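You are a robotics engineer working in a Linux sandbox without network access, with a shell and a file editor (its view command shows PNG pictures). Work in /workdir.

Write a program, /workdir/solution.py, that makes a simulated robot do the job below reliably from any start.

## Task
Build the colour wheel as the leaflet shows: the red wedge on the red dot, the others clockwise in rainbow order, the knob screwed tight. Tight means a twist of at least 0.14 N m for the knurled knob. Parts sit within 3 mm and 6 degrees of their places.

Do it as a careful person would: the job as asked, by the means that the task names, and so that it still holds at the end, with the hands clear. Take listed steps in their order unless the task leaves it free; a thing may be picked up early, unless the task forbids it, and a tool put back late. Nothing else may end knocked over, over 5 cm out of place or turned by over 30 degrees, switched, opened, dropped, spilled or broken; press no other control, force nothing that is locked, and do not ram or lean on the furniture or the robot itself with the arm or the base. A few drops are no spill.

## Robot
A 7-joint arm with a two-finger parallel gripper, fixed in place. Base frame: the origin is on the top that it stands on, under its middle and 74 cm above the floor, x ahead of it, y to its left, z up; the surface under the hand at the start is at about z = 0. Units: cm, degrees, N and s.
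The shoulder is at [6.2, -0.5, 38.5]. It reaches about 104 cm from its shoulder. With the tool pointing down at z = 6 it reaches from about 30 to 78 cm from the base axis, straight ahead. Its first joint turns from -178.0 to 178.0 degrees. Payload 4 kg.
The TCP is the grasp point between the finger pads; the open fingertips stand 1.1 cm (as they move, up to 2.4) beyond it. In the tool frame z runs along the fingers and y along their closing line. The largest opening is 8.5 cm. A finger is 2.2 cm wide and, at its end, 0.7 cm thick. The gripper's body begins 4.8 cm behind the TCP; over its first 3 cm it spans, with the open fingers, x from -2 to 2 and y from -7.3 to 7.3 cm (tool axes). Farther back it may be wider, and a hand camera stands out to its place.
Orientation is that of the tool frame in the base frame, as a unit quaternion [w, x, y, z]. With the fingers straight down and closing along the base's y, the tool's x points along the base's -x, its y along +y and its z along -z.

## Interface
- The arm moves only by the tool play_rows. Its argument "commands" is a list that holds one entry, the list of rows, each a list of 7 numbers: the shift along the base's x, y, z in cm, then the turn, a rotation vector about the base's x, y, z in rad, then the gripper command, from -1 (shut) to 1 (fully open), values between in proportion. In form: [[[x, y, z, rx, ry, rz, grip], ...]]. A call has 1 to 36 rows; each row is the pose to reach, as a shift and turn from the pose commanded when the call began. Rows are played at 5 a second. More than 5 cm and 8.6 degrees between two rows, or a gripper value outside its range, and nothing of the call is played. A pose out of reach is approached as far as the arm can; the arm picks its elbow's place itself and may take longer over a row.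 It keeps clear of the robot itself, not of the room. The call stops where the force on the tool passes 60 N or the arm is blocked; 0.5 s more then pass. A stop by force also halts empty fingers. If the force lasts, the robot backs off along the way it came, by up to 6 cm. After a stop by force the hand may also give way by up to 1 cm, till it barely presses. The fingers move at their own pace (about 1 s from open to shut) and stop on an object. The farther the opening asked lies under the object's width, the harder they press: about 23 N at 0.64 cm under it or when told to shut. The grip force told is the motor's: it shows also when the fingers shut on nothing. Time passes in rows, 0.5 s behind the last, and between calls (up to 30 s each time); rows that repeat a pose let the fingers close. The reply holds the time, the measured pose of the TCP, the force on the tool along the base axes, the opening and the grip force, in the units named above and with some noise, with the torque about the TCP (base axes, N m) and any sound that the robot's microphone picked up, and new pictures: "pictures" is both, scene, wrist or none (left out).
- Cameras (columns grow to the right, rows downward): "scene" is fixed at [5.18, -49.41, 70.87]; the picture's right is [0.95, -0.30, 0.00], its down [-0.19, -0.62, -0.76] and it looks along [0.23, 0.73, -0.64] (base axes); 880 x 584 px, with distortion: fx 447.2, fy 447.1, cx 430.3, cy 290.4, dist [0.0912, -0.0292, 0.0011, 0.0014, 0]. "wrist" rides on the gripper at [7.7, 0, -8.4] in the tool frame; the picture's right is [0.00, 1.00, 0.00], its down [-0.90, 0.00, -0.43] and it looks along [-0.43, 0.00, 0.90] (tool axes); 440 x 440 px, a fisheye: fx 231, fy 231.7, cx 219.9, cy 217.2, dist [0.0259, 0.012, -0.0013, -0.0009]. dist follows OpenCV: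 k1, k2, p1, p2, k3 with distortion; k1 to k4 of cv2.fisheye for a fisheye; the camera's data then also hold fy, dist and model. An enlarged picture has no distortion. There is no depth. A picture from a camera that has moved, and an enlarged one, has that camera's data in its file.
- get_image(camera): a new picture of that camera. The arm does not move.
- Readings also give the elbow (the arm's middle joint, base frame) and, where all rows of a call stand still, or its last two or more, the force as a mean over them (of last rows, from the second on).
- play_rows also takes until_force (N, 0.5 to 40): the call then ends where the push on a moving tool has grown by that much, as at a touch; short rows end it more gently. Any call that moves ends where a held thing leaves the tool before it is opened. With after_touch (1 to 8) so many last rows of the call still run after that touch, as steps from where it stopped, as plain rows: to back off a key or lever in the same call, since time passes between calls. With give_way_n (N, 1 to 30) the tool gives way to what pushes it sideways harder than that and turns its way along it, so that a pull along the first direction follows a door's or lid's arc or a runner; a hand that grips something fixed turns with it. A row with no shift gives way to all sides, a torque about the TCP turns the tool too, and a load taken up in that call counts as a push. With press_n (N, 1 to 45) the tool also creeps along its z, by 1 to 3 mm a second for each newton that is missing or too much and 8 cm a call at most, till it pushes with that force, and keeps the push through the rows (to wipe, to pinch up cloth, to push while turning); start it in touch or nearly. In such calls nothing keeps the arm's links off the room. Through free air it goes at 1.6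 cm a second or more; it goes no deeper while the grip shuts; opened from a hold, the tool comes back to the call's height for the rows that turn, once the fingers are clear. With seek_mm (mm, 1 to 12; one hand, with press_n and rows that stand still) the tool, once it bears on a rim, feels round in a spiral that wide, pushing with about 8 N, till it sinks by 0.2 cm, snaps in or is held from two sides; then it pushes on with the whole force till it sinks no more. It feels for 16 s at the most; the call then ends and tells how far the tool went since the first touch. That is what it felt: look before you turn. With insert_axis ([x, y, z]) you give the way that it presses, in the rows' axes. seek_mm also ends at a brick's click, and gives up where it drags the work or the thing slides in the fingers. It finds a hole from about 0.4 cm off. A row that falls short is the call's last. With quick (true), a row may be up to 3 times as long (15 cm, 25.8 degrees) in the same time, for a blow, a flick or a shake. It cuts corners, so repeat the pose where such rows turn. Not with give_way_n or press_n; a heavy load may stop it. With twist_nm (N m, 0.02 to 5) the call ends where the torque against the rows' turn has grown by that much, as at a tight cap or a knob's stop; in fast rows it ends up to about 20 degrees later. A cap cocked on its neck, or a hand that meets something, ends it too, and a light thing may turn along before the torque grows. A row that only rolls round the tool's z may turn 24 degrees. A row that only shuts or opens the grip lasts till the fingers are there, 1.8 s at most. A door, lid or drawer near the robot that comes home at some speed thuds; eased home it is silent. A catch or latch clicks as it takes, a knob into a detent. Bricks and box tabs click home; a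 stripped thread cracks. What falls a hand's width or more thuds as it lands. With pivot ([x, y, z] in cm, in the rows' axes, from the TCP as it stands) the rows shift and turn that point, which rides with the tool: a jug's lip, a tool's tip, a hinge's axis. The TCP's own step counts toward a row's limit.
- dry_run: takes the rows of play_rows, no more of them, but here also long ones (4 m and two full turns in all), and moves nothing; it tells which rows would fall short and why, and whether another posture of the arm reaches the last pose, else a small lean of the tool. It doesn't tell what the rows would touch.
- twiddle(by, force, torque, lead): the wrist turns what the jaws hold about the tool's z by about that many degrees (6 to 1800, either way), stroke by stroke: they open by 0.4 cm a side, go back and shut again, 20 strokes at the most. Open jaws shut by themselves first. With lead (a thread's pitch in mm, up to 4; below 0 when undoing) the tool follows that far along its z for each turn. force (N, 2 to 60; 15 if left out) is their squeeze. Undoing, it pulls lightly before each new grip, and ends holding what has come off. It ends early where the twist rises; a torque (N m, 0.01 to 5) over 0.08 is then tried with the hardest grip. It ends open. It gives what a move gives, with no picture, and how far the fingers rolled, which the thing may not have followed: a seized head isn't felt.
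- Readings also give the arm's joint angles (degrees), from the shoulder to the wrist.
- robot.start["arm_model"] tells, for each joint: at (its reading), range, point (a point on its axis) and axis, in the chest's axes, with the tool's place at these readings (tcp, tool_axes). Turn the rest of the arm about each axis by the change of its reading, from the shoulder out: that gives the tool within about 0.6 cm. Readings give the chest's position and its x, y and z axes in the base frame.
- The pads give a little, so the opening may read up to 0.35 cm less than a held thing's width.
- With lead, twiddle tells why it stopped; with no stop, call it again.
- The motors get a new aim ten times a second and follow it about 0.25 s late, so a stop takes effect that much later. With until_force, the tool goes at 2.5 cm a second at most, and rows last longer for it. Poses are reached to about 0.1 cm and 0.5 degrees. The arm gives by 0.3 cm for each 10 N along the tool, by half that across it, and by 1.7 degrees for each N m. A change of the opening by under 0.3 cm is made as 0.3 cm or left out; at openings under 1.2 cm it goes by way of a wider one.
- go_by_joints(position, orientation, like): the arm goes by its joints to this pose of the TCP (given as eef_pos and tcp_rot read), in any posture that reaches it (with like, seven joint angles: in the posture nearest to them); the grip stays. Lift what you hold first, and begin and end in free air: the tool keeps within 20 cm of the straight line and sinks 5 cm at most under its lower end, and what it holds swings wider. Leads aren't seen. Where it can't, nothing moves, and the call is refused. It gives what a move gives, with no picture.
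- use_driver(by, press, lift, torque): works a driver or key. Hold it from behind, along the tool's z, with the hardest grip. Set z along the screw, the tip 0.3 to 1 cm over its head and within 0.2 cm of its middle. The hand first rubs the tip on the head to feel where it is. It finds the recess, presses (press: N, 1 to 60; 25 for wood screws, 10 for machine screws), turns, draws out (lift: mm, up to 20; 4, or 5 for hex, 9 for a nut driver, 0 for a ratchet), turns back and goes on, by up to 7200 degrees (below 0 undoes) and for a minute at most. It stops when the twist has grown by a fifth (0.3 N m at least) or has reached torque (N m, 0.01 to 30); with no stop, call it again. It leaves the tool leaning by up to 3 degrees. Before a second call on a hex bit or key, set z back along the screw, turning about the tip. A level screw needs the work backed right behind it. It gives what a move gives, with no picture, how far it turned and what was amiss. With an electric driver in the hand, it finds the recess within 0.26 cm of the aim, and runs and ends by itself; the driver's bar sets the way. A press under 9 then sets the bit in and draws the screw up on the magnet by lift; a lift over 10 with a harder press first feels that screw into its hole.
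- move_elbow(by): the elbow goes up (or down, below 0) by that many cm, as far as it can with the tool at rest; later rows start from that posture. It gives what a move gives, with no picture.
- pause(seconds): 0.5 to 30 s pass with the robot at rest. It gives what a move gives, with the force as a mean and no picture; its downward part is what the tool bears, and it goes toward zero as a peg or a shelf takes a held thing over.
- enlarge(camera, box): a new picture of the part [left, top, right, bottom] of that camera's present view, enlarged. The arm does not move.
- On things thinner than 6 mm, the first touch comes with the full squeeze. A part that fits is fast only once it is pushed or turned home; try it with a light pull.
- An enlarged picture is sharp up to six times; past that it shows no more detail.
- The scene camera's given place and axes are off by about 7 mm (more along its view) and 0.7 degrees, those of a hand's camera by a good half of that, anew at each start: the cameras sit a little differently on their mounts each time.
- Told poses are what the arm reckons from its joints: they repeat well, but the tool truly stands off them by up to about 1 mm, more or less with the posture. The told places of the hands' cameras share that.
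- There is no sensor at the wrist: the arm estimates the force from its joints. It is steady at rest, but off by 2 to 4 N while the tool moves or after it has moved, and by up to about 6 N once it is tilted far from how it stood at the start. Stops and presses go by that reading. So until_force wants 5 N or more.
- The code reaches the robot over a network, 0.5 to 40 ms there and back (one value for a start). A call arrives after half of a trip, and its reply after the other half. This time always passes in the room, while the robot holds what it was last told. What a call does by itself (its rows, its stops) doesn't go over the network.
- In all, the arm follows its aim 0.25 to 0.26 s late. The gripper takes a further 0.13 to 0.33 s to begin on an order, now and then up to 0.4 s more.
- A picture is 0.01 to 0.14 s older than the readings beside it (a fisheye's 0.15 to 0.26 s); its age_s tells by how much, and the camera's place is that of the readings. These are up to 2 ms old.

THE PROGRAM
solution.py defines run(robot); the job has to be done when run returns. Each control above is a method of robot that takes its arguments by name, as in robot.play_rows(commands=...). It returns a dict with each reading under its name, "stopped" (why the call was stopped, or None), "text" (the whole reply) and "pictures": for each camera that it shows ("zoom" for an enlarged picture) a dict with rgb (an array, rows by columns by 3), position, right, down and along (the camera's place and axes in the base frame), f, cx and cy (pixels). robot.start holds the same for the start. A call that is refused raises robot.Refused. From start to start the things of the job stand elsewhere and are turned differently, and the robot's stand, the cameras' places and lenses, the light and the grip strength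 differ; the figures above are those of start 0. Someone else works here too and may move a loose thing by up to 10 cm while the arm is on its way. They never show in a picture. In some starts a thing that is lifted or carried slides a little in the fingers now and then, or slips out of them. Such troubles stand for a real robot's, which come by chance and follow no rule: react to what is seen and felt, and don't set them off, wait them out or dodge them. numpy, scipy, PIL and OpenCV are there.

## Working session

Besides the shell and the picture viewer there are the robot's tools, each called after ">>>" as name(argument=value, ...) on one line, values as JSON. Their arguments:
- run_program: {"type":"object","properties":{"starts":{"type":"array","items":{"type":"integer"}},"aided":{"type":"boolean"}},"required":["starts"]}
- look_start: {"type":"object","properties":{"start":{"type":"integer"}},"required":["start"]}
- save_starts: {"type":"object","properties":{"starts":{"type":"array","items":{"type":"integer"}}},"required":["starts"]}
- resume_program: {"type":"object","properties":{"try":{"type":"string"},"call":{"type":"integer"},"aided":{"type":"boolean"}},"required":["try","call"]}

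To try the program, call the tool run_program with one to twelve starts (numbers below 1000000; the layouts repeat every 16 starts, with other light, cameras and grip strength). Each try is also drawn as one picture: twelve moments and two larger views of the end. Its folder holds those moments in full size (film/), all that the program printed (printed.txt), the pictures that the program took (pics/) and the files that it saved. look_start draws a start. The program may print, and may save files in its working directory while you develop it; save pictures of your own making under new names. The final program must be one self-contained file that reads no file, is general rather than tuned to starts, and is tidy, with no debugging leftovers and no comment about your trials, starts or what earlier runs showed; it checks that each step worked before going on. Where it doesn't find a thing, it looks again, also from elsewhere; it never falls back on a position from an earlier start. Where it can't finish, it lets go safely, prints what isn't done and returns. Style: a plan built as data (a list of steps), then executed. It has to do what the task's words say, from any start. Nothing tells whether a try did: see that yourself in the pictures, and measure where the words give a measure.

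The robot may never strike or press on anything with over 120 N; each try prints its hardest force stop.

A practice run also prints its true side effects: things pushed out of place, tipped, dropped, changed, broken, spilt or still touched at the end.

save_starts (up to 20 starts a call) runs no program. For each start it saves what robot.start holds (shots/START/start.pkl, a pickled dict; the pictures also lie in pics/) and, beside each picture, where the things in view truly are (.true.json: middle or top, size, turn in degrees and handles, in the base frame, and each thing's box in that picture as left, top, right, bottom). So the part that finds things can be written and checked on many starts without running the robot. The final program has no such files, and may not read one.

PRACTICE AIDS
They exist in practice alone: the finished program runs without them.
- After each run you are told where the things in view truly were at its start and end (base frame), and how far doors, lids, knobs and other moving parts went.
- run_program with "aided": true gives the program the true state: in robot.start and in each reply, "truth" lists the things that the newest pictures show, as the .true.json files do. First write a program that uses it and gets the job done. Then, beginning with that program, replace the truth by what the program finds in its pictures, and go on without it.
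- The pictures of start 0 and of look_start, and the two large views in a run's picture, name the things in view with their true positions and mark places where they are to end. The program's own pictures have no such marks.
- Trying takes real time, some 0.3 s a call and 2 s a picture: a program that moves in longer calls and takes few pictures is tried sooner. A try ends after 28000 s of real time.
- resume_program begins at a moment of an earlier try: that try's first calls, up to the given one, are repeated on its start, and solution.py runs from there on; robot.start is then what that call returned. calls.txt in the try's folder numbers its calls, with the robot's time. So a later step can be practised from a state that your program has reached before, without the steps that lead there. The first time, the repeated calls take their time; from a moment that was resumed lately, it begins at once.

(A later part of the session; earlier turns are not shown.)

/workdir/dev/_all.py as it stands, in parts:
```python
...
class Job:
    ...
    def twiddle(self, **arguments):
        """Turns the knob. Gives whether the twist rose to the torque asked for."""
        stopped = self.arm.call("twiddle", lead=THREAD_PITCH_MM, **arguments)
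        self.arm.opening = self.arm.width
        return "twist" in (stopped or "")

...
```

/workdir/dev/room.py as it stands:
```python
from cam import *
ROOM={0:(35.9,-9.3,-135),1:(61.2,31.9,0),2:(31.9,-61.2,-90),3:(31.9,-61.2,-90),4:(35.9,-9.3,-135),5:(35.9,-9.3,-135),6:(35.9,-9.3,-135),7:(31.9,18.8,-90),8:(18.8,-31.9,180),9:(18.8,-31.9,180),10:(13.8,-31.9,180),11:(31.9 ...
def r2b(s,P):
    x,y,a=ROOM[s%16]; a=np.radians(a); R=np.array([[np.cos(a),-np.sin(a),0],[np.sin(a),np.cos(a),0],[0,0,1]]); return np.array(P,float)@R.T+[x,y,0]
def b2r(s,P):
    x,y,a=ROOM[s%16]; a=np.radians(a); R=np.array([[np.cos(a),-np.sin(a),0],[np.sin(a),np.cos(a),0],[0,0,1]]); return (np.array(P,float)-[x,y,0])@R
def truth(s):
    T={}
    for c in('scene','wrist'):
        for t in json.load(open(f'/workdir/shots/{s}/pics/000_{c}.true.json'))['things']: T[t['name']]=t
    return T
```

```bash
cd /workdir/dev; cat p8_plan.py dbg.py tr.sh mk.sh ed.py h.py; ls /workdir /workdir/runs 2>/dev/null
```

```text
# ---------------------------------------------------------------- the job

SNUG, TIGHT = 0.12, 0.22


class Job:
    """The steps of the job. Each raises Trouble unless it has checked that it worked."""

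    def __init__(self, robot):
        self.arm = Arm(robot)
        self.scout = Scout(self.arm)
        self.hand = Hand(self.arm, self.scout)
        self.disturbed = False

    @property
    def bench(self):
        return self.scout.bench

    def map_bench(self):
        self.scout.map_bench()

    def calibrate(self):
        self.scout.calibrate()

    def survey(self, area, names):
        self.scout.survey(area, names)

    def confirm(self, name, views):
        """Whether the part is in its seat; keeps the list of fitted parts in step with that."""
        if name in self.bench.fitted:
            self.bench.fitted.remove(name)
        if self.scout.seen_in_seat(name, views):
            self.bench.fitted.append(name)
        return name in self.bench.fitted

    def take(self, name):
        """Picks the part up so that it can go into its seat, setting it down for a better grasp if need be."""
        bench, hand = self.bench, self.hand
        for _ in range(4):
            self.scout.find(name)
            if plan := choose_grasp(bench, name, seats(bench, name), self.arm.joints, hand.failed):
                hand.pick(name, *plan)
                return
            plan = (choose_grasp(bench, name, rests(bench, name, np.eye(4)), self.arm.joints, hand.failed)
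                    or choose_grasp(bench, name, rests(bench, name, about(X, 90)), self.arm.joints, hand.failed))
            if plan is None:
                break
            hand.pick(name, *plan)
            hand.set_down()
        raise Trouble(f"no grasp was found for the {name}")

    def fit(self, name):
        scout = self.scout
        if self.disturbed:
            if self.confirm(name, scout.find(SEATS[name].base)):
                return
            scout.survey_around(name)
        self.take(name)
        self.hand.insert()
        self.arm.grip(WIDEST)
        if name in COLOURS:
            views = [scout.picture_of("wheel")]
            scout.track("wheel", views)
        else:
            views = [scout.picture_of(name)]
        if not self.confirm(name, views):
            raise Trouble(f"the {name} is not seen in its seat")

    def inspect(self):
        """Looks at the wedges from two sides, and fits again any that is not in its pocket."""
        views = self.scout.find("wheel")
        if amiss := [colour for colour in COLOURS if not self.confirm(colour, views)]:
            self.disturbed = True
            for colour in amiss:
                self.fit(colour)
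            raise Trouble(f"not in its pocket at first: {', '.join(amiss)}")

    def twiddle(self, **arguments):
        """Turns the knob. Gives whether the twist rose to the torque asked for."""
        stopped = self.arm.call("twiddle", lead=THREAD_PITCH_MM, **arguments)
        self.arm.opening = self.arm.width
        return "twist" in (stopped or "")

    def screw(self):
        arm, bench, scout, hand = self.arm, self.bench, self.scout, self.hand
        grip = PINCHES["knob"][0]
        hold = at(*grip.point) @ DOWN @ at(z=0.55 - fingertip(grip.width))
        grasp = Grasp(0, None, hold, hold, grip.width, grip.width + 1.2)
        way = min(deliveries(bench, "knob", grasp, seats(bench, "knob"), arm.joints), key=lambda way: way.cost, default=None)
        if way is None:
            raise Trouble("the knob is out of reach")
        hand.hover(way)
        arm.grip(grasp.opening)
        scout.track("wheel", [scout.picture_of("wheel")])
        tool = pose(way.tool[:3, :3], (bench.seat("knob") @ hold)[:3, 3])
        arm.settle(shifted(tool, way.hover[:3, 3] - way.tool[:3, 3]))
        if arm.lower(arm.tool[2, 3] - tool[2, 3], 0.2):
            raise Trouble("the fingers met something at the knob")
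        arm.settle(tool)
        if not any(self.twiddle(by=1100, force=15, torque=SNUG) for _ in range(5)):
            raise Trouble("the knob does not come home")
        if not self.twiddle(by=40, force=40, torque=TIGHT):
            raise Trouble("the knob does not take the twist")
        arm.grip(grasp.opening + 0.6)
        hand.rise()
        if not scout.seen_in_seat("knob", [scout.picture_of("knob")], sunk=SCREW_TRAVEL):
            raise Trouble("the knob is not down on the hub")

    def withdraw(self):
        self.arm.grip(WIDEST)
        self.arm.move(shifted(self.arm.aim, 6 * Z))

    def recover(self):
        """Gets the hand empty and up to cruising height."""
        self.disturbed = True
        for _ in range(3):
            try:
                if self.bench is not None:
                    self.hand.rise()
                if self.hand.name:
                    self.hand.set_down()
                return
            except Trouble as trouble:
                print(f"While clearing the hand: {trouble}")


Step = namedtuple("Step", "goal action arguments", defaults=[()])
PLAN = [
    Step("find the boards", Job.map_bench),
    Step("find the stand", Job.calibrate),
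    Step("find the wedges", Job.survey, (WEDGE_AREA, ("wedge board", "tub", *COLOURS))),
    Step("find the wheel, bush and knob", Job.survey, (WHEEL_AREA, ("wheel board", "wheel", "bush", "knob"))),
    Step("put the bush on the spindle", Job.fit, ("bush",)),
    Step("put the wheel on the spindle", Job.fit, ("wheel",)),
    *[Step(f"put the {colour} wedge in its pocket", Job.fit, (colour,)) for colour in COLOURS],
    Step("check the wedges", Job.inspect),
    Step("put the knob on the spindle", Job.fit, ("knob",)),
    Step("screw the knob tight", Job.screw),
    Step("take the hand away", Job.withdraw),
]
ATTEMPTS = 6


def run(robot):
    job = Job(robot)
    for number, step in enumerate(PLAN):
        for _ in range(ATTEMPTS):
            try:
                step.action(job, *step.arguments)
                job.disturbed = False
                break
            except Trouble as trouble:
                print(f"Could not {step.goal} yet: {trouble}")
                job.recover()
        else:
            print("Not done:", "; ".join(step.goal for step in PLAN[number:]))
            return
    print("The colour wheel is built and its knob is tight.")


# ---- development only
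import pickle, time, sys, traceback
np.set_printoptions(precision=2,suppress=True,linewidth=250)
LOG=[]; TAG=['']; TRUTH={}; _T=open('trace.txt','w'); _S={'t':0,'depth':0,'job':None}
def say(*a): print(f"{_S['t']:6.0f}",' '*_S['depth'],*a,file=_T,flush=True)
def _key(n): return n.split()[0] if 'wedge' in n else n.split()[-1]
class _Spy:
    def __init__(s,r): s._r=r; s.start=r.start; s.Refused=r.Refused; s.n=0
    def __getattr__(s,k):
        f=getattr(s._r,k)
        def g(**a):
            s.n+=1; r=f(**a); _S['t']=r.get('t',_S['t'])
            for t in r.get('truth') or []:
                if 'board' not in t['name']: TRUTH[_key(t['name'])]=t
            opts={x:y for x,y in a.items() if x not in('commands','position','orientation','like','box','camera')}
            if r.get('stopped') or r.get('sound') or k=='twiddle' or 'seek_mm' in a:
                say(f'#{s.n}',k,opts,'->',(r.get('stopped') or '')[:150],'| p',np.array(r['eef_pos']),'F',r['wrist_force'],'w',r['grip_width'],r.get('sound') or '',{x:r[x] for x in('fingers rolled',) if x in r})
            if k=='dry_run' and 'every row' not in r['text']: say('dry',r['text'][:300])
            if 'seek_mm' in a and not _S.get('seek'): _S['seek']=1; say(r['text'][:600])
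            if k=='enlarge' and not _S.get('enl'): _S['enl']=1; say(list(r.keys()))
            return r
        return g
def _err(name,f):
    t=TRUTH.get(name)
    if t is None or f is None: return ''
    c=placed(f,[0,0,{'stand':4.65,'wheel':1.3}.get(name,0)])
    dy=(bearing(f[:3,0])-90-t['yaw']+180)%360-180 if name in COLOURS or name=='wheel' else 0
    return f"err{c-t['centre']} T{t['tilt']} dy{dy:.1f}"
def _fr(f): return f"{f[:3,3]} t{angle(f[:3,2],Z):.1f} y{bearing(f[:3,0]):.1f}"
_fh=Eyes.from_hand
def _from_hand(self,picture):
    v=_fh(self,picture); b=_S['job'].bench; v.no=len(LOG)
    LOG.append(dict(tag=TAG[0],tool=v.tool,mounting=self.mounting.copy(),width=v.width,t=_S['t'],kind='wrist' if picture.get('model')=='fisheye' else 'zoom',truth=dict(TRUTH),
        parts=b and dict(b.parts),fitted=b and list(b.fitted),frame=b and b.frame,props=b and dict(b.props),pic={k:x for k,x in picture.items() if k!='rgb'},jpg=cv2.imencode('.png',v.rgb)[1])); return v
Eyes.from_hand=_from_hand
def _wrap(owner,name,before=None,after=None):
    f=owner[name] if isinstance(owner,dict) else getattr(owner,name)
    def g(*a,**k):
        old=TAG[0]
        if before: TAG[0]=name; say(f'{name} #{_S["spy"].n}',before(*a,**k)); _S['depth']+=1
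        c=time.process_time()
        try: r=f(*a,**k)
        except Trouble as e:
            if before: say('!!',e)
            raise
        finally:
            TAG[0]=old
            if before: _S['depth']-=1
        if after and (x:=after(r,*a,**k)): say(f'={name}',x,f'({time.process_time()-c:.0f}s)' if time.process_time()-c>3 else '')
        return r
    owner.__setitem__(name,g) if isinstance(owner,dict) else setattr(owner,name,g)
_N={id(s):n for n,s in SHAPES.items()}; G=globals()
_wrap(G,'identify',None,lambda r,n,v,*a:f"{n} v{[x.no for x in v]} m{r[1]:.2f} {_fr(r[0])} {_err(n,r[0])}")
_wrap(G,'locate_prop',None,lambda r,n,*a:f"{n} m{r[1]:.2f}")
_wrap(G,'find_bench',None,lambda r,*a:f"{r[1]:.2f} {_fr(r[0])}")
_wrap(G,'search',None,lambda r,s,f,sh,st,v,*a,**k:TAG[0] in('track','regard_held','seen_in_seat') and f"v{[x.no for x in v]} m{r.match:.2f} d{r.frame[:3,3]-f[0][:3,3]} r{np.degrees(turn_between(f[0],r.frame))}")
_wrap(G,'refine',None,lambda r,s,f,v,*a,**k:(f"m{r.match:.2f} {r.remount[:3]} {np.degrees(r.remount[3:])}" if 'remount' in k else k.get('reaches')==(0.15,0.08,0,0) and f"steady m{r.match:.2f} d{(r.frame[:3,3]-f[:3,3])@k['axes'][:3,:3]} r{np.degrees(turn_between(f,r.frame))@k['axes'][:3,:3]}"))
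_wrap(G,'choose_grasp',None,lambda r,b,n,g,*a:f"{n} goals{len(g)} z{g[0][2,3]:.1f} "+('none' if not r else f"c{r[0].cost:.1f}+{r[1].cost:.1f} w{r[0].width} o{r[0].opening:.1f} pitch{angle(r[0].hold[:3,2],-Z):.0f} roll{angle(r[0].hold[:3,2],r[0].tool[:3,2]):.0f} tilt{angle(r[1].tool[:3,2],-Z):.0f} q{np.round(r[1].joints)}"))
_wrap(Scout,'track',lambda s,n,*a:n,lambda r,s,n,*a:_fr(s.bench.parts[n])+' '+_err(n,s.bench.parts[n]))
_wrap(Scout,'seen_in_seat',lambda s,n,*a,**k:n,lambda r,s,n,*a,**k:f"{r} {_err(n,s.bench.seat(n))}")
_wrap(Scout,'examine',lambda s,n,p:f'{n} {p}')
_wrap(Scout,'overlook',lambda s,p:p)
_wrap(Hand,'regard_held',lambda s:'',lambda r,s:_fr(s.bench.parts[s.name])+' '+_err(s.name,s.bench.parts[s.name]))
_wrap(Hand,'pick',lambda s,n,*a:n,lambda r,s,*a:f'w{s.arm.width}')
_wrap(Hand,'sink',lambda s,*a,**k:'',lambda r,s,t,*a,**k:f'{r} short{s.arm.tool[:3,3]-t[:3,3]}')
_wrap(Hand,'set_down',lambda s:s.name)
_wrap(Job,'recover',lambda s:'')
_wrap(Arm,'travel',None,lambda r,s,t,j,*a:(np.abs(s.joints-j).max()>12 or distance(s.tool,t)>.15) and f'off {distance(s.tool,t):.2f} {np.round(s.joints)} want {np.round(j)}')
_ji=Job.__init__
def _init(s,r): _S['job']=s; _ji(s,r)
Job.__init__=_init
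def _step(st):
    def a(job,*x): say('STEP',st.goal,f'#{_S["spy"].n}'); return st.action(job,*x)
    return st._replace(action=a)
PLAN=[_step(s) for s in PLAN]
_run=run
def run(robot):
    _S['spy']=_Spy(robot); c=time.time()
    try: _run(_S['spy'])
    except Exception: say(traceback.format_exc()); print(traceback.format_exc()[-700:])
    finally: pickle.dump(LOG,open('views.pkl','wb')); say('real',round(time.time()-c),'cpu',round(time.process_time()))
#!/bin/bash
# tr.sh run from to [width]
sed -n "/$2/,/${3:-NEVER}/p" /workdir/runs/$1/trace.txt | grep -v -e 'track #' -e 'sink #' -e 'regard_held #' -e 'seen_in_seat #' -e '=search' | sed -e 's/the force on the tool changed.*tool got//' -e 's/play_rows //' -e "s/{'until_force': /{uf/" | cut -c1-${4:-170}
#!/bin/bash
cd /workdir/dev; cat p[0-9]_*.py "$@" > ../solution.py; python3 -m py_compile ../solution.py
def sub(f,*pairs):
    s=open(f).read()
    for a,b in zip(pairs[::2],pairs[1::2]):
        assert s.count(a)==1,(f,a,s.count(a)); s=s.replace(a,b)
    open(f,'w').write(s)
def cut(f,a,b,new):
    s=open(f).read(); i=s.index(a); j=s.index(b,i) if b else len(s); open(f,'w').write(s[:i]+new+s[j:])
from data import *
def log(run):
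    d=glob.glob(f'/workdir/runs/{run}*/views.pkl')[0]; out=[]
    for i,l in enumerate(pickle.load(open(d,'rb'))):
        p=dict(l['pic']); p['rgb']=cv2.imdecode(l['jpg'],1); v=View(p,l['tool']@l['mounting'],l['tool'],l['width']); v.l=l; v.no=i; v.tag=l['tag']
        if l['parts'] is not None:
            b=Bench(l['frame']); b.parts=dict(l['parts']); b.fitted=list(l['fitted']); b.props=dict(l['props']); v.bench=b
        out.append(v)
    return out
def show(V,nos,cols=4,size=400,items=None):
    O=[]
    for n in nos:
        o=draw(V[n],items(V[n]) if items else []); cv2.putText(o,f'{n} {V[n].tag}',(8,36),0,1.3,(255,255,0),3); O.append(o)
    sheet(O,cols,size)
if __name__=='__main__':
    V=log(sys.argv[1]); nos=[int(a) for a in sys.argv[2].split(',')]; name=sys.argv[3] if len(sys.argv)>3 else None
    show(V,nos,min(4,len(nos)),items=name and (lambda v:[(SHAPES[name],v.bench.parts[name])]))
/workdir:
__pycache__
dev
ov.py
pics
runs
shots
solution.py
start0
tr.py

/workdir/runs:
002_start1
003_start1
004_start14
005_start2
006_start1
007_start1
008_start3
009_start1
009_start13
009_start2
009_start5
010_start7
011_start7
012_start14
013_start14
014_start14
015_start0
015_start10
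015_start11
015_start12
015_start14
015_start15
015_start3
015_start4
015_start6
015_start7
015_start8
015_start9
016_start14
017_start0
017_start1
017_start11
017_start13
017_start2
017_start3
017_start5
017_start7
```

```bash
cd /workdir/dev; ./tr.sh 017_start3 'STEP screw' NEVER 260 | head -60; echo; grep -n -i twiddle ../runs/017_start3/calls.txt | head; echo; ./tr.sh 017_start7 'STEP screw' NEVER 260; ls ../runs/017_start3
```

```text
   697  STEP screw the knob tight #348
   701  =track [ 28.02 -34.14   5.56] t0.5 y122.0 err[-0.07  0.06  0.06] T0 dy4.0 
   719  #358 twiddle {'lead': 1.25, 'by': 1100, 'force': 15, 'torque': 0.12} -> the arm was blocked (forearm on something outside); the commanded pose is now the measured one | p [ 28.44 -34.68  12.36] F [-1.7, -1.6, -4.2] w 3.15  {'fingers rolled': 201.0}
   722  #359 twiddle {'lead': 1.25, 'by': 1100, 'force': 15, 'torque': 0.12} -> the arm was blocked (forearm on something outside); the commanded pose is now the measured one | p [ 29.   -35.01  12.7 ] F [-4.2, -1.0, -6.2] w 3.11  {'fingers rolled': 1.0}
   744  #360 twiddle {'lead': 1.25, 'by': 1100, 'force': 15, 'torque': 0.12} -> the arm was blocked (forearm on something outside); the commanded pose is now the measured one | p [ 29.21 -36.17  14.46] F [0.8, -1.1, 0.7] w 4.69  {'fingers rolled': 163.0}
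   747  #361 twiddle {'lead': 1.25, 'by': 1100, 'force': 15, 'torque': 0.12} -> the jaws are shut, and hold nothing | p [ 29.22 -36.17  14.46] F [0.9, -1.2, 0.7] w 0.0  {'fingers rolled': 0.0}
   749  #362 twiddle {'lead': 1.25, 'by': 1100, 'force': 15, 'torque': 0.12} -> the jaws are shut, and hold nothing | p [ 29.22 -36.18  14.46] F [0.9, -1.1, 0.8] w 0.0  {'fingers rolled': 0.0}
   749  recover #362 
   749  STEP screw the knob tight #362
   755   !! the wheel is no longer where it was
   755  recover #365 
   755  STEP screw the knob tight #365
   756   !! the wheel is no longer where it was
   756  recover #367 
   756  STEP screw the knob tight #367
   757   !! the wheel is no longer where it was
   757  recover #369 
   757  STEP screw the knob tight #369
   758   !! the wheel is no longer where it was
   758  recover #371 
   758  STEP screw the knob tight #371
   759   !! the wheel is no longer where it was
   759  recover #373 
   759  real 569 cpu 116

358:358 718.8 s twiddle
359:359 722.4 s twiddle
360:360 744.5 s twiddle
361:361 747.1 s twiddle
362:362 749.1 s twiddle

   688  STEP screw the knob tight #334
   692  =track [33.04 45.4   5.57] t0.3 y-0.7 err[-0.06  0.    0.07] T0 dy-0.7 
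   767  #345 twiddle {'lead': 1.25, 'by': 1100, 'force': 15, 'torque': 0.12} ->  | p [33.05 45.4  11.75] F [0.7, -1.1, -1.5] w 4.8  {'fingers rolled': 860.0}
   829  #346 twiddle {'lead': 1.25, 'by': 1100, 'force': 15, 'torque': 0.12} ->  | p [33.01 45.42 11.59] F [-0.3, -0.5, -3.2] w 4.76  {'fingers rolled': 720.0}
   895  #347 twiddle {'lead': 1.25, 'by': 1100, 'force': 15, 'torque': 0.12} -> the twist at the wrist rose to the torque asked for | p [33.02 45.42 11.44] F [1.1, 1.3, -0.1] w 4.72  {'fingers rolled': 553.0}
   909  #348 twiddle {'lead': 1.25, 'by': 40, 'force': 40, 'torque': 0.22} -> the twist at the wrist rose to the torque asked for | p [33.02 45.42 11.44] F [0.9, 0.5, -3.2] w 4.72  {'fingers rolled': 2.0}
   912  =seen_in_seat True err[-0.06  0.02  0.72] T0 dy0.0 
   912  STEP take the hand away #351
   916  real 654 cpu 114
calls.txt
film
film.png
pics
printed.txt
solution.py
trace.txt
views.pkl
```

```bash
cd /workdir/dev; cat data.py | head -80; cat t18.py; python3 t18.py 2>&1 | head -60
```

```text
import sys,glob,json,pickle,importlib.util,types,time
import numpy as np,cv2
src=''.join(open(f).read() for f in sorted(glob.glob('/workdir/dev/p[0-9]_*.py')))
open('/workdir/dev/_all.py','w').write(src); sys.path.insert(0,'/workdir/dev')
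from _all import *
from room import ROOM,truth,load
np.set_printoptions(precision=2,suppress=True,linewidth=200)
RUN={s:(f'009_start{s}' if s in(1,2,5,13) else f'015_start{s}') for s in range(16)}
def views(run,tags=None,kind='zoom'):
    L=pickle.load(open(f'/workdir/runs/{run}/views.pkl','rb')); F=sorted(f for f in glob.glob(f'/workdir/runs/{run}/pics/*.png') if ('zoom' in f or 'wrist' in f) and '/000_' not in f); out=[]
    for l,f in zip(L,F):
        if l['kind']==kind and (tags is None or any(l['tag'].startswith(t) for t in tags.split(','))):
            p=json.load(open(f.replace('.png','.json'))); p['rgb']=cv2.imread(f)[:,:,::-1].copy()
            v=View(p,l['tool']@l['mounting'],l['tool'],l['width']); v.tag=l['tag']; v.mounting=l['mounting']; v.file=f; v.log=l; out.append(v)
    return out
def key(n): return n.split()[0] if 'wedge' in n else n.split()[-1]
def parts(s):
    P={}
    for n,t in truth(s).items():
        k=key(n)
        if k in SOLIDS and 'board' not in n:
            c=np.array(t['centre']); c[2]+={'stand':-4.62,'wheel':-1.3}.get(k,0); P[k]=at(*c)@about(Z,t['yaw']+90),t['tilt']
    return P
def bench_frame(s): x,y,a=ROOM[s%16]; return at(x,y)@about(Z,a)
def sheet(ims,cols,size=300,out='/workdir/pics/m.png'):
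    I=[cv2.resize(i,(size,size*i.shape[0]//i.shape[1]),interpolation=cv2.INTER_AREA) for i in ims]
    I=[np.dstack([i]*3) if i.ndim==2 else i for i in I]
    while len(I)%cols: I.append(I[0]*0)
    cv2.imwrite(out,np.vstack([np.hstack(I[i:i+cols]) for i in range(0,len(I),cols)])[:,:,::-1])
def draw(v,items,k=2):
    o=cv2.resize(v.rgb,None,fx=k,fy=k,interpolation=cv2.INTER_CUBIC)
    for shape,f in items:
        for q in shape.visible(f,v,Obstacles(hand_solids(v.tool,v.width)))[1]: cv2.circle(o,(int(k*(q[0]+.5)),int(k*(q[1]+.5))),1,(0,255,0),-1)
    return o
REM=(.25,.25,.35,.45,.45,.45)
from data import *
for s in range(16):
    B=inverse(bench_frame(s)); P=parts(s); print(s,'base',B[:2,3],' '.join(f"{n[:3]}({(B@f)[0,3]:.0f},{(B@f)[1,3]:.0f},{f[2,3]:.1f}|r{np.linalg.norm(f[:2,3]-[6,0]):.0f}{'|T%d'%t if t else ''})" for n,(f,t) in sorted(P.items())))
print(truth(0)['red wedge']); print(load(0).keys())
0 base [ 18.81 -31.96] blu(7,-5,2.2|r24) bus(-63,-12,1.3|r79) gre(-12,-9,1.9|r33|T26) kno(-42,-12,2.2|r58) ora(-11,3,2.2|r40) pur(0,-0,2.2|r31) red(4,6,2.2|r36) sta(-28,-10,-0.0|r46) tea(9,14,1.7|r42|T22) whe(-50,3,1.2|r72) yel(1,14,1.7|r44|T24)
1 base [-61.2 -31.9] blu(8,-4,2.2|r68) bus(-64,-9,1.3|r25) gre(-3,-12,2.2|r56) kno(-46,-9,2.2|r25) ora(-9,-2,2.2|r55) pur(0,0,2.2|r64) red(8,4,2.2|r72) sta(-24,4,-0.0|r47) tea(9,11,2.2|r77) whe(-50,4,1.2|r36) yel(-4,11,2.2|r67)
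2 base [-61.2 -31.9] blu(7,-4,2.2|r72) bus(-55,-15,1.3|r13) gre(-11,-14,1.9|r52|T19) kno(-49,-5,2.2|r24) ora(-12,-5,2.1|r54|T25) pur(-2,-4,2.2|r63) red(8,4,2.2|r75) sta(-24,1,-0.0|r45) tea(-12,10,2.0|r61|T24) whe(-46,7,1.2|r36) yel(9,14,1.8|r81|T19)
3 base [-61.2 -31.9] blu(7,-4,2.2|r72) bus(-58,-17,1.3|r10) gre(-10,-15,1.0|r52) kno(-42,-9,2.2|r26) ora(-0,-8,2.2|r64) pur(0,0,2.2|r66) red(8,4,2.2|r75) sta(-27,-4,-0.0|r41) tea(-8,4,2.2|r62) whe(-52,5,1.2|r32) yel(8,13,2.2|r79)
4 base [ 18.81 -31.96] blu(7,-5,2.2|r24) bus(-62,-7,1.3|r80) gre(-10,-15,1.6|r28|T18) kno(-47,-14,1.2|r63|T23) ora(-10,-4,2.2|r35) pur(-1,2,2.2|r33) red(7,5,2.2|r33) sta(-24,-10,-0.0|r42) tea(-10,6,2.2|r41) whe(-48,6,1.2|r71) yel(-0,11,2.2|r42)
5 base [ 18.81 -31.96] blu(7,-5,2.2|r24) bus(-56,-16,1.0|r71|T90) gre(-2,-11,2.2|r24) kno(-49,-12,2.2|r65) ora(-12,-1,1.9|r38|T31) pur(0,-0,2.2|r31) red(8,6,2.2|r34) sta(-27,-10,-0.0|r45) tea(-13,7,1.8|r44|T23) whe(-48,4,1.2|r70) yel(9,15,1.8|r43|T16)
6 base [ 18.81 -31.96] blu(7,-5,2.2|r24) bus(-55,-12,2.5|r72) gre(-5,-11,2.2|r26) kno(-42,-12,2.2|r59) ora(-9,-4,2.2|r34) pur(-1,-1,2.2|r31) red(7,5,2.2|r33) sta(-25,-5,-0.0|r46) tea(-10,7,2.2|r42) whe(-54,1,1.2|r75) yel(-1,11,2.2|r42)
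7 base [ 18.8 -31.9] blu(7,-4,2.2|r24) bus(-51,-18,1.3|r70) gre(-0,-9,2.2|r25) kno(-44,-12,2.2|r64) ora(-11,-4,2.2|r37) pur(0,0,2.2|r32) red(8,5,2.2|r33) sta(-27,1,-0.0|r53) tea(-9,7,2.2|r43) whe(-50,4,1.2|r75) yel(10,12,2.2|r39)
8 base [ 18.8 -31.9] blu(8,-4,2.2|r28) bus(-60,-14,1.3|r75) gre(0,-11,2.2|r24) kno(-43,-12,2.2|r59) ora(-10,-11,2.2|r31) pur(0,0,2.2|r34) red(7,5,2.2|r37) sta(-26,2,-0.0|r51) tea(0,13,2.2|r46) whe(-54,3,1.2|r75) yel(8,15,1.8|r47|T17)
9 base [ 18.8 -31.9] blu(8,-4,2.2|r28) bus(-59,-17,1.3|r73) gre(-6,-12,2.2|r27) kno(-49,-11,2.2|r65) ora(-9,-6,2.2|r34) pur(0,0,2.2|r34) red(5,7,2.2|r40) sta(-25,-6,-0.0|r45) tea(-8,5,2.2|r42) whe(-55,6,1.2|r78) yel(-6,12,2.2|r48)
10 base [ 13.8 -31.9] blu(8,-4,2.2|r27) bus(-50,-16,1.3|r60) gre(0,-9,2.2|r24) kno(-49,-11,2.2|r61) ora(-11,-4,2.2|r34) pur(0,0,2.2|r33) red(8,4,2.2|r36) sta(-26,-6,-0.0|r42) tea(-8,8,2.2|r43) whe(-53,4,1.2|r71) yel(-0,9,2.2|r41)
11 base [ 18.8 -31.9] blu(7,-4,2.2|r24) bus(-62,-14,1.3|r82) gre(-1,-10,2.2|r25) kno(-45,-14,1.5|r65|T49) ora(-12,-0,2.2|r40) pur(-3,0,2.2|r34) red(8,4,2.2|r32) sta(-25,-10,-0.0|r47) tea(-9,8,2.2|r43) whe(-44,5,1.2|r70) yel(0,9,2.2|r40)
12 base [ 18.81 -31.96] blu(7,-5,2.2|r24) bus(-55,-15,1.3|r71) gre(-0,-9,2.2|r24) kno(-42,-12,2.2|r59) ora(-11,-6,2.2|r33) pur(0,-0,2.2|r31) red(7,5,2.2|r33) sta(-27,-1,-0.0|r49) tea(-7,5,2.2|r39) whe(-46,6,1.2|r69) yel(5,14,1.8|r43|T17)
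13 base [ 23.8 -31.9] blu(8,-4,2.2|r27) bus(-57,-13,2.5|r81) gre(-11,-4,2.2|r41) kno(-44,-15,1.6|r68|T90) ora(-9,-14,1.8|r35|T29) pur(0,0,2.2|r35) red(8,5,2.2|r35) sta(-26,0,-0.0|r56) tea(-9,10,2.2|r48) whe(-50,4,1.2|r80) yel(1,12,2.2|r45)
14 base [ 18.8 -31.9] blu(7,-4,2.2|r24) bus(-61,-14,1.3|r80) gre(-4,-10,2.2|r28) kno(-46,-12,2.2|r66) ora(-11,-2,2.2|r38) pur(0,0,2.2|r32) red(8,5,2.2|r33) sta(-26,2,-0.0|r53) tea(-8,5,2.2|r40) whe(-54,-0,1.2|r77) yel(-2,11,2.2|r43)
15 base [ 18.81 -31.96] blu(7,-5,2.2|r24) bus(-64,-9,1.3|r81) gre(-0,-9,2.2|r24) kno(-47,-11,2.2|r64) ora(-7,-5,2.2|r32) pur(0,-0,2.2|r31) red(7,5,2.2|r33) sta(-26,-1,-0.0|r49) tea(8,12,2.2|r40) whe(-50,4,1.2|r72) yel(-8,9,2.2|r43)
{'name': 'red wedge', 'centre': [37.6, -16.4, 2.2], 'size': [5.9, 4.3, 2.0], 'yaw': -132.0, 'tilt': 0, 'foot_top_z': [1.2, 3.2], 'box': [15, 112, 41, 143]}
dict_keys(['stopped', 'text', 't', 'eef_pos', 'tcp_rot', 'wrist_force', 'wrist_torque', 'grip_width', 'finger_force', 'joint angles', 'elbow', 'chest position', 'chest axes', 'pictures', 'arm_model'])
```

```bash
cd /workdir; sed -n 345,362p runs/017_start3/calls.txt; cat > solution.py <<'E'
import numpy as np
def run(robot):
    r=robot.start; print(r['eef_pos'],r['tcp_rot'],r['joint angles'],r['elbow'],r['grip_width'])
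    for by in (40,40,40,40,100,200):
        t=r['t']; r=robot.twiddle(by=by,force=15,torque=0.12,lead=1.25)
        print(by,round(r['t']-t,1),r['stopped'],r['fingers rolled'],r['eef_pos'],r['joint angles'],r['elbow'],r['grip_width'])
        if r['stopped']: break
    print(r['text'])
    robot.get_image(camera='scene')
E
ls runs/017_start3/pics | head -5; cat runs/017_start3/pics/000_scene.json | head -30
```

```text
345 693.6 s play_rows
346 695.2 s play_rows
347 697.1 s play_rows
348 697.1 s enlarge
349 698.9 s go_by_joints
350 700.9 s play_rows
351 700.9 s enlarge
352 702.1 s play_rows
353 703.0 s play_rows
354 704.0 s play_rows
355 707.7 s play_rows
356 708.6 s play_rows
357 709.5 s play_rows
358 718.8 s twiddle
359 722.4 s twiddle
360 744.5 s twiddle
361 747.1 s twiddle
362 749.1 s twiddle
000_scene.json
000_scene.png
000_wrist.json
000_wrist.png
001_wrist.json
{"position": [39.87, -64.78, 70.63], "right": [0.8616, 0.5076, 0.0], "down": [0.482, -0.8182, -0.3134], "along": [-0.1591, 0.27, -0.9496], "f": 365.0, "cx": 430.3, "cy": 290.4, "fy": 365.0, "dist": [0.0912, -0.0292, 0.0011, 0.0014, 0], "model": "radial", "age_s": 0.104}
```

>>> resume_program(try="017_start3", call=357)

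```text
start 3: the program ran to its end; ended at 739 s after 6 calls; force stops 0; side effects: nd knob is still touched; picture: runs/018_start3/film.png
truly, at the start (base frame, cm): spindle stand middle [28.0, -34.2, 4.6], turned 82.0 degrees; brass bush middle [14.9, -3.5, 1.3], turned 3.0 degrees; pocket wheel middle [36.9, -8.7, 2.5], turned 92.0 degrees; red wedge middle [36.4, -68.7, 2.2], turned -82.0 degrees; orange wedge middle [24.4, -61.1, 2.2], turned -165.0 degrees; yellow wedge middle [44.7, -68.7, 2.2], turned 87.0 degrees; green wedge middle [16.6, -51.3, 1.0], turned 79.0 degrees; teal wedge middle [36.4, -53.7, 2.2], turned -80.0 degrees; blue wedge middle [27.4, -68.7, 2.2], turned -99.0 degrees; purple wedge middle [31.9, -61.2, 2.2], turned -87.0 degrees; knurled knob middle [22.9, -19.4, 2.2], turned -4.0 degrees; wedge board middle [32.0, -61.2, 0.6], turned -90.0 degrees
truly, at the end (base frame, cm): spindle stand middle [28.4, -34.7, 4.6], turned 71.0 degrees; pocket wheel middle [28.5, -34.7, 6.8], turned 17.0 degrees; red wedge middle [27.0, -29.7, 6.9], turned 17.0 degrees; orange wedge middle [31.4, -30.5, 6.9], turned -34.0 degrees; yellow wedge middle [33.6, -34.3, 6.9], turned -85.0 degrees; green wedge middle [32.0, -38.5, 6.9], turned -137.0 degrees; teal wedge middle [27.7, -39.8, 6.9], turned 172.0 degrees; blue wedge middle [23.9, -37.2, 6.9], turned 120.0 degrees; purple wedge middle [23.7, -32.7, 6.9], turned 68.0 degrees; knurled knob middle [28.4, -34.7, 9.9], turned 137.0 degrees; wheel board middle [32.6, -10.3, 0.6], turned -92.0 degrees; wedge board middle [32.0, -61.2, 0.6], turned -90.0 degrees; colour wheel leaflet middle [58.0, -37.7, 13.3], turned -92.0 degrees
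[28.05, -34.11, 11.96] [0.0, 0.959, -0.282, -0.001] [-57.6, 39.3, -0.4, 114.2, 0.7, 26.6, 23.8] [19.8, -22.8, 71.01] 4.41
40 6.0 None 40.0 [28.02, -34.18, 11.95] [-50.4, 39.4, 9.8, 114.4, -13.5, 27.4, -2.7] [22.59, -21.0, 70.9] 4.79
40 6.3 None 40.0 [28.04, -34.18, 11.94] [-43.3, 40.4, 20.2, 114.6, -27.0, 29.7, -29.9] [25.6, -19.2, 70.4] 4.79
40 6.0 None 40.0 [28.06, -34.18, 11.92] [-36.3, 42.3, 30.8, 114.9, -39.1, 33.5, -58.7] [28.6, -17.41, 69.4] 4.79
40 6.0 None 40.0 [28.06, -34.19, 11.91] [-29.7, 45.2, 41.1, 115.3, -49.0, 38.5, -89.6] [31.8, -15.6, 67.81] 4.79
100 5.0 the arm was blocked (forearm on something outside); the commanded pose is now the measured one 41.0 [28.42, -34.64, 12.27] [-23.5, 49.2, 52.5, 115.9, -59.7, 45.7, -133.8] [35.2, -13.59, 65.61] 3.15
t: 738.8
eef_pos: [28.42, -34.64, 12.27]
tcp_rot: [0.015, 0.551, 0.834, 0.004]
wrist_force: [-0.6, -3.5, 2.4]
wrist_torque: [-0.05, -0.11, 0.1]
grip_width: 3.15
finger_force: 28.7
joint angles: [-23.5, 49.2, 52.5, 115.9, -59.7, 45.7, -133.8]
elbow: [35.2, -13.59, 65.61]
the forearm leant on something, up to 78 N
chest position: [-0.0, -0.02, 38.48]
chest axes: [[1.0, 0.0001, 0.0001], [-0.0001, 1.0, 0.0], [-0.0001, 0.0, 1.0]]
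hardest press of base, trunk or arm so far: 78 N
stops so far: 1
stopped: the arm was blocked (forearm on something outside); the commanded pose is now the measured one
fingers rolled: 41.0
strokes: 1
```

```bash
cd /workdir/dev; ./tr.sh 017_start1 'STEP put the bush' 'STEP put the wheel' 200 | head -70; echo; ./tr.sh 017_start2 'STEP put the yellow' 'STEP put the green' 200 | head -40
```

```text
    69  STEP put the bush on the spindle #29
    69  examine #29 bush [-2.09 22.98  2.2 ]
    87  overlook #31 [-2.09 22.98  2.2 ]
    91   !! no viewpoint within reach
    91  overlook #33 [ 9.29 27.95  2.21]
    97  examine #38 bush [-2.51 23.15  2.21]
   106   =identify bush v[17, 18] m0.67 [-2.71 22.99  1.38] t0.1 y-6.6 err[ 0.09 -0.01  0.08] T0 dy0.0 
   106  =choose_grasp bush goals12 z4.3 c4.7+10.4 w2.0 o3.8 pitch36 roll0 tilt36 q[ 55.  66. -60.  98.  32.  76. -57.] 
   106  pick #43 bush
   106   !! no free way for the arm
   106  recover #43 
   106  STEP put the bush on the spindle #43
   106  examine #43 stand [37.24 35.64  0.  ]
   116   =identify stand v[19, 20] m0.56 [37.22 35.6   0.03] t0.0 y0.0 err[ 0.02 -0.1   0.08] T0 dy0.0 
   116   =track [37.22 35.6   0.07] t0.0 y0.0 err[ 0.02 -0.1   0.12] T0 dy0.0 
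   116  =seen_in_seat False err[40.02 12.6   3.07] T0 dy0.0 
   116  overlook #48 [-2.71 22.99  2.2 ]
   120   !! no viewpoint within reach
   120  recover #50 
   120  STEP put the bush on the spindle #50
   120  examine #50 stand [37.22 35.6   0.07]
   127   =identify stand v[22, 23] m0.56 [37.33 35.6   0.08] t0.1 y-0.0 err[ 0.12 -0.1   0.13] T0 dy0.0 
   127   =track [37.33 35.6   0.09] t0.1 y0.0 err[ 0.13 -0.1   0.14] T0 dy0.0 
   127  =seen_in_seat False err[40.13 12.6   3.09] T0 dy0.0 
   127  overlook #54 [-2.71 22.99  2.2 ]
   131   !! no viewpoint within reach
   131  recover #56 
   131  STEP put the bush on the spindle #56
   131  examine #56 stand [37.33 35.6   0.09]
   137   =identify stand v[25, 26] m0.56 [37.24 35.65  0.09] t0.0 y-0.0 err[ 0.04 -0.05  0.14] T0 dy0.0 
   137   =track [37.25 35.66  0.11] t0.1 y-0.1 err[ 0.04 -0.04  0.14] T0 dy0.0 
   137  =seen_in_seat False err[40.04 12.66  3.09] T0 dy0.0 
   137  overlook #60 [-2.71 22.99  2.2 ]
   141   !! no viewpoint within reach
   141  recover #62 
   141  STEP put the bush on the spindle #62
   141  examine #62 stand [37.25 35.66  0.11]
   148   =identify stand v[28, 29] m0.56 [37.25 35.66  0.11] t0.1 y-0.0 err[ 0.05 -0.04  0.16] T0 dy0.0 
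   148    !! the stand is no longer where it was
   148    !! the stand is no longer where it was
   148  overlook #66 [37.25 35.66  2.2 ]
   155  examine #70 stand [37.2 35.6  2.2]
   160   =identify stand v[32, 33] m0.57 [37.24 35.66  0.09] t0.0 y-0.0 err[ 0.04 -0.04  0.14] T0 dy0.0 
   160    !! the stand is no longer where it was
   160    !! the stand is no longer where it was
   160  examine #74 stand [18.15 42.66  2.2 ]
   167   =identify stand v[34, 35] m0.03 [16.66 43.12  0.11] t0.0 y0.0 err[-20.54   7.42   0.16] T0 dy0.0 
   167    !! the stand is no longer where it was
   167  Traceback (most recent call last):
  File "solution.py", line 1717, in run
    try: _run(_S['spy'])
         ~~~~^^^^^^^^^^^
  File "solution.py", line 1627, in run
    step.action(job, *step.arguments)
    ~~~~~~~~~~~^^^^^^^^^^^^^^^^^^^^^^
  File "solution.py", line 1711, in a
    def a(job,*x): say('STEP',st.goal,f'#{_S["spy"].n}'); return st.action(job,*x)
                                                                 ~~~~~~~~~^^^^^^^^
  File "solution.py", line 1533, in fit
    if self.confirm(name, scout.find(SEATS[name].base)):
                          ~~~~~~~~~~^^^^^^^^^^^^^^^^^^
  File "solution.py", line 1173, in find
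    if views := self.examine(name, place):
                ~~~~~~~~~~~~^^^^^^^^^^^^^
  File "solution.py", line 1680, in g
    try: r=f(*a,**k)
           ~^^^^^^^^
  File "solution.py", line 1147, in examine
    return views if self.follow(name, views, place) else None
                    ~~~~~~~~~~~^^^^^^^^^^^^^^^^^^^^

   406  STEP put the yellow wedge in its pocket #190
   406  examine #190 yellow [ 45.82 -70.57   2.06]
   415   =identify yellow v[44, 45] m0.57 [ 46.11 -70.57   1.92] t18.9 y-34.9 err[-0.09  0.03  0.12] T19 dy-3.9 
   415  =choose_grasp yellow goals1 z7.0 none 
   415  =choose_grasp yellow goals12 z1.0 c3.8+1.2 w5.33 o7.1 pitch28 roll0 tilt24 q[-51.  75.   0.  25.  19.  64. -11.] 
   415  pick #195 yellow
   423   =track [ 46.33 -70.5    1.78] t19.0 y-34.7 err[ 0.13  0.1  -0.02] T19 dy-3.7 
   440  =pick w5.32 
   440  set_down #206 yellow
   440   !! no free way for the arm
   440  recover #206 
   440   set_down #206 yellow
   440    !! no free way for the arm
   440   set_down #206 yellow
   440    !! no free way for the arm
   440   set_down #206 yellow
   440    !! no free way for the arm
   440  STEP put the yellow wedge in its pocket #206
   440  examine #206 wheel [ 32.43 -36.9    5.6 ]
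   443  overlook #207 [ 32.43 -36.9    2.2 ]
   443   !! no free way for the arm
   443  overlook #207 [ 29.01 -35.16   2.18]
   443   !! no free way for the arm
   443  overlook #207 [ 46.   -36.27   2.19]
   443   !! no free way for the arm
   443  overlook #207 [ 31.83 -60.18   2.2 ]
   443   !! no free way for the arm
   443  overlook #207 [  9.93 -46.02   2.19]
   450  examine #211 wheel [ 29.93 -38.22   6.75]
   457   =identify wheel v[49, 50] m0.35 [ 32.46 -36.84   5.64] t1.5 y119.5 err[-0.04  0.1   0.14] T2 dy-0.5 (3s)
   457   =track [ 32.52 -36.9    5.58] t1.6 y119.6 err[0.02 0.03 0.08] T2 dy-0.4 
   457  =seen_in_seat False err[-9.95 31.22  4.96] T90 dy-95.3 
   457  overlook #215 [ 49.29 -68.68   2.2 ]
   468  =identify yellow v[51, 52] m0.25 [ 47.34 -66.63   1.2 ] t17.2 y70.8 err[-0.06 -0.03 -0.8 ] T90 dy-41.2 
   468  examine #219 yellow [ 49.29 -68.68  13.53]
   478   =identify yellow v[53, 54] m0.00 [ 48.11 -69.35   6.59] t14.2 y-0.3 err[ 0.71 -2.75  4.59] T90 dy-112.3 
   478   =identify yellow v[53, 54] m0.00 [ 47.89 -70.18   9.39] t63.6 y100.2 err[ 0.49 -3.58  7.39] T90 dy-11.8 (3s)
   478  overlook #223 [ 49.29 -68.68   2.2 ]
   489  examine #227 yellow [ 47.24 -66.73   2.2 ]
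   496   =identify yellow v[57, 58] m0.12 [ 46.95 -65.47   1.73] t6.0 y178.7 err[-0.45  1.13 -0.27] T90 dy66.7 
```

>>> look_start(start=1)

```text
t: 0.0
eef_pos: [21.04, 31.17, 36.8]
tcp_rot: [0.0, 0.002, 1.0, 0.0]
wrist_force: [0.0, 0.0, 0.0]
wrist_torque: [0.0, 0.0, 0.0]
grip_width: 8.53
finger_force: 0.0
joint angles: [63.7, 7.8, -0.4, 105.4, 0.1, 66.7, 115.7]
elbow: [9.01, 4.89, 80.18]
chest position: [0.01, 0.01, 38.47]
chest axes: [[1.0, -0.0002, 0.0], [0.0002, 1.0, 0.0], [0.0, 0.0, 1.0]]
pictures: runs/019_start1/pics/000_scene.png, runs/019_start1/pics/000_wrist.png
```

View /workdir/runs/019_start1/pics/000_scene.png

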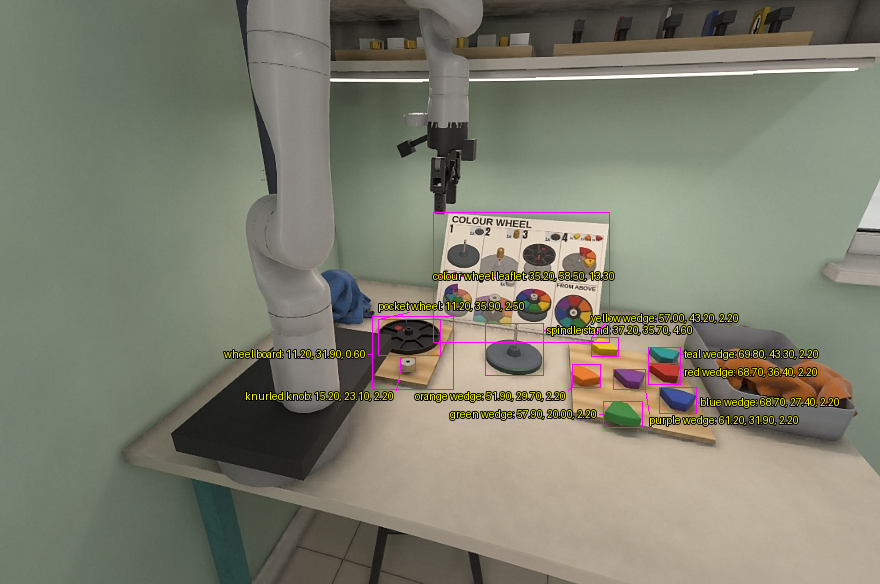

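```bash
cd /workdir/dev; python3 h.py 017_start1 13,14,15,16,17,18
```

```text
(no output)
```

View /workdir/pics/m.png

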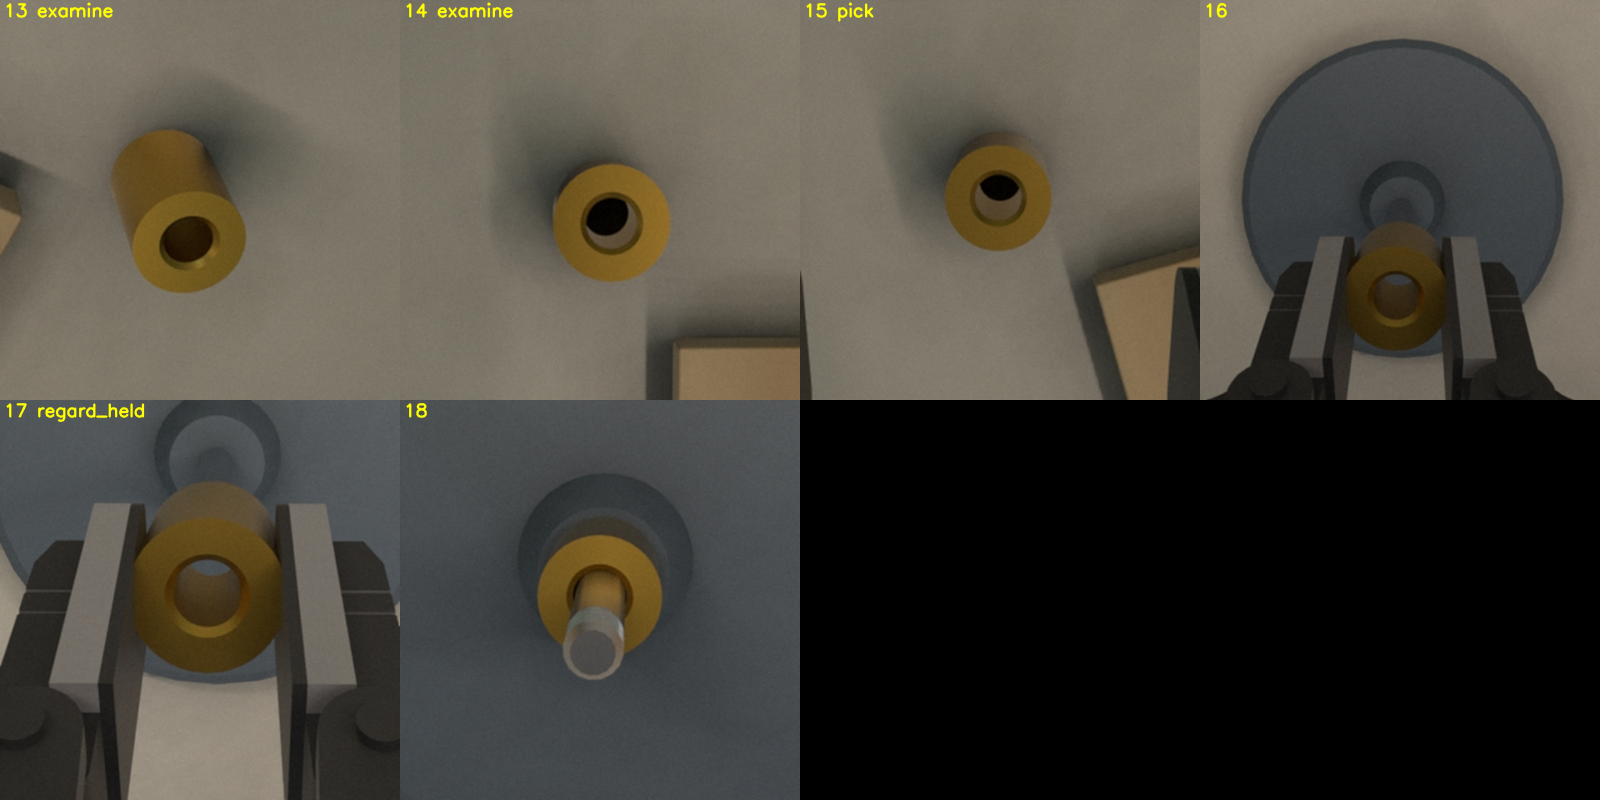

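```bash
cd /workdir/dev; sed -i "s#d=glob.glob(f'/workdir/runs/{run}\*/views.pkl')\[0\]#d=sorted(glob.glob(f'/workdir/runs/{run}*/views.pkl'),key=len)[0]#" h.py; python3 h.py 017_start1 9,10,13,14,15,16,17,18; cat room.py | head -30
```

```text
from cam import *
ROOM={0:(35.9,-9.3,-135),1:(61.2,31.9,0),2:(31.9,-61.2,-90),3:(31.9,-61.2,-90),4:(35.9,-9.3,-135),5:(35.9,-9.3,-135),6:(35.9,-9.3,-135),7:(31.9,18.8,-90),8:(18.8,-31.9,180),9:(18.8,-31.9,180),10:(13.8,-31.9,180),11:(31.9,18.8,-90),12:(35.9,-9.3,-135),13:(31.9,23.8,-90),14:(31.9,18.8,-90),15:(35.9,-9.3,-135)}
def r2b(s,P):
    x,y,a=ROOM[s%16]; a=np.radians(a); R=np.array([[np.cos(a),-np.sin(a),0],[np.sin(a),np.cos(a),0],[0,0,1]]); return np.array(P,float)@R.T+[x,y,0]
def b2r(s,P):
    x,y,a=ROOM[s%16]; a=np.radians(a); R=np.array([[np.cos(a),-np.sin(a),0],[np.sin(a),np.cos(a),0],[0,0,1]]); return (np.array(P,float)-[x,y,0])@R
def truth(s):
    T={}
    for c in('scene','wrist'):
        for t in json.load(open(f'/workdir/shots/{s}/pics/000_{c}.true.json'))['things']: T[t['name']]=t
    return T
```

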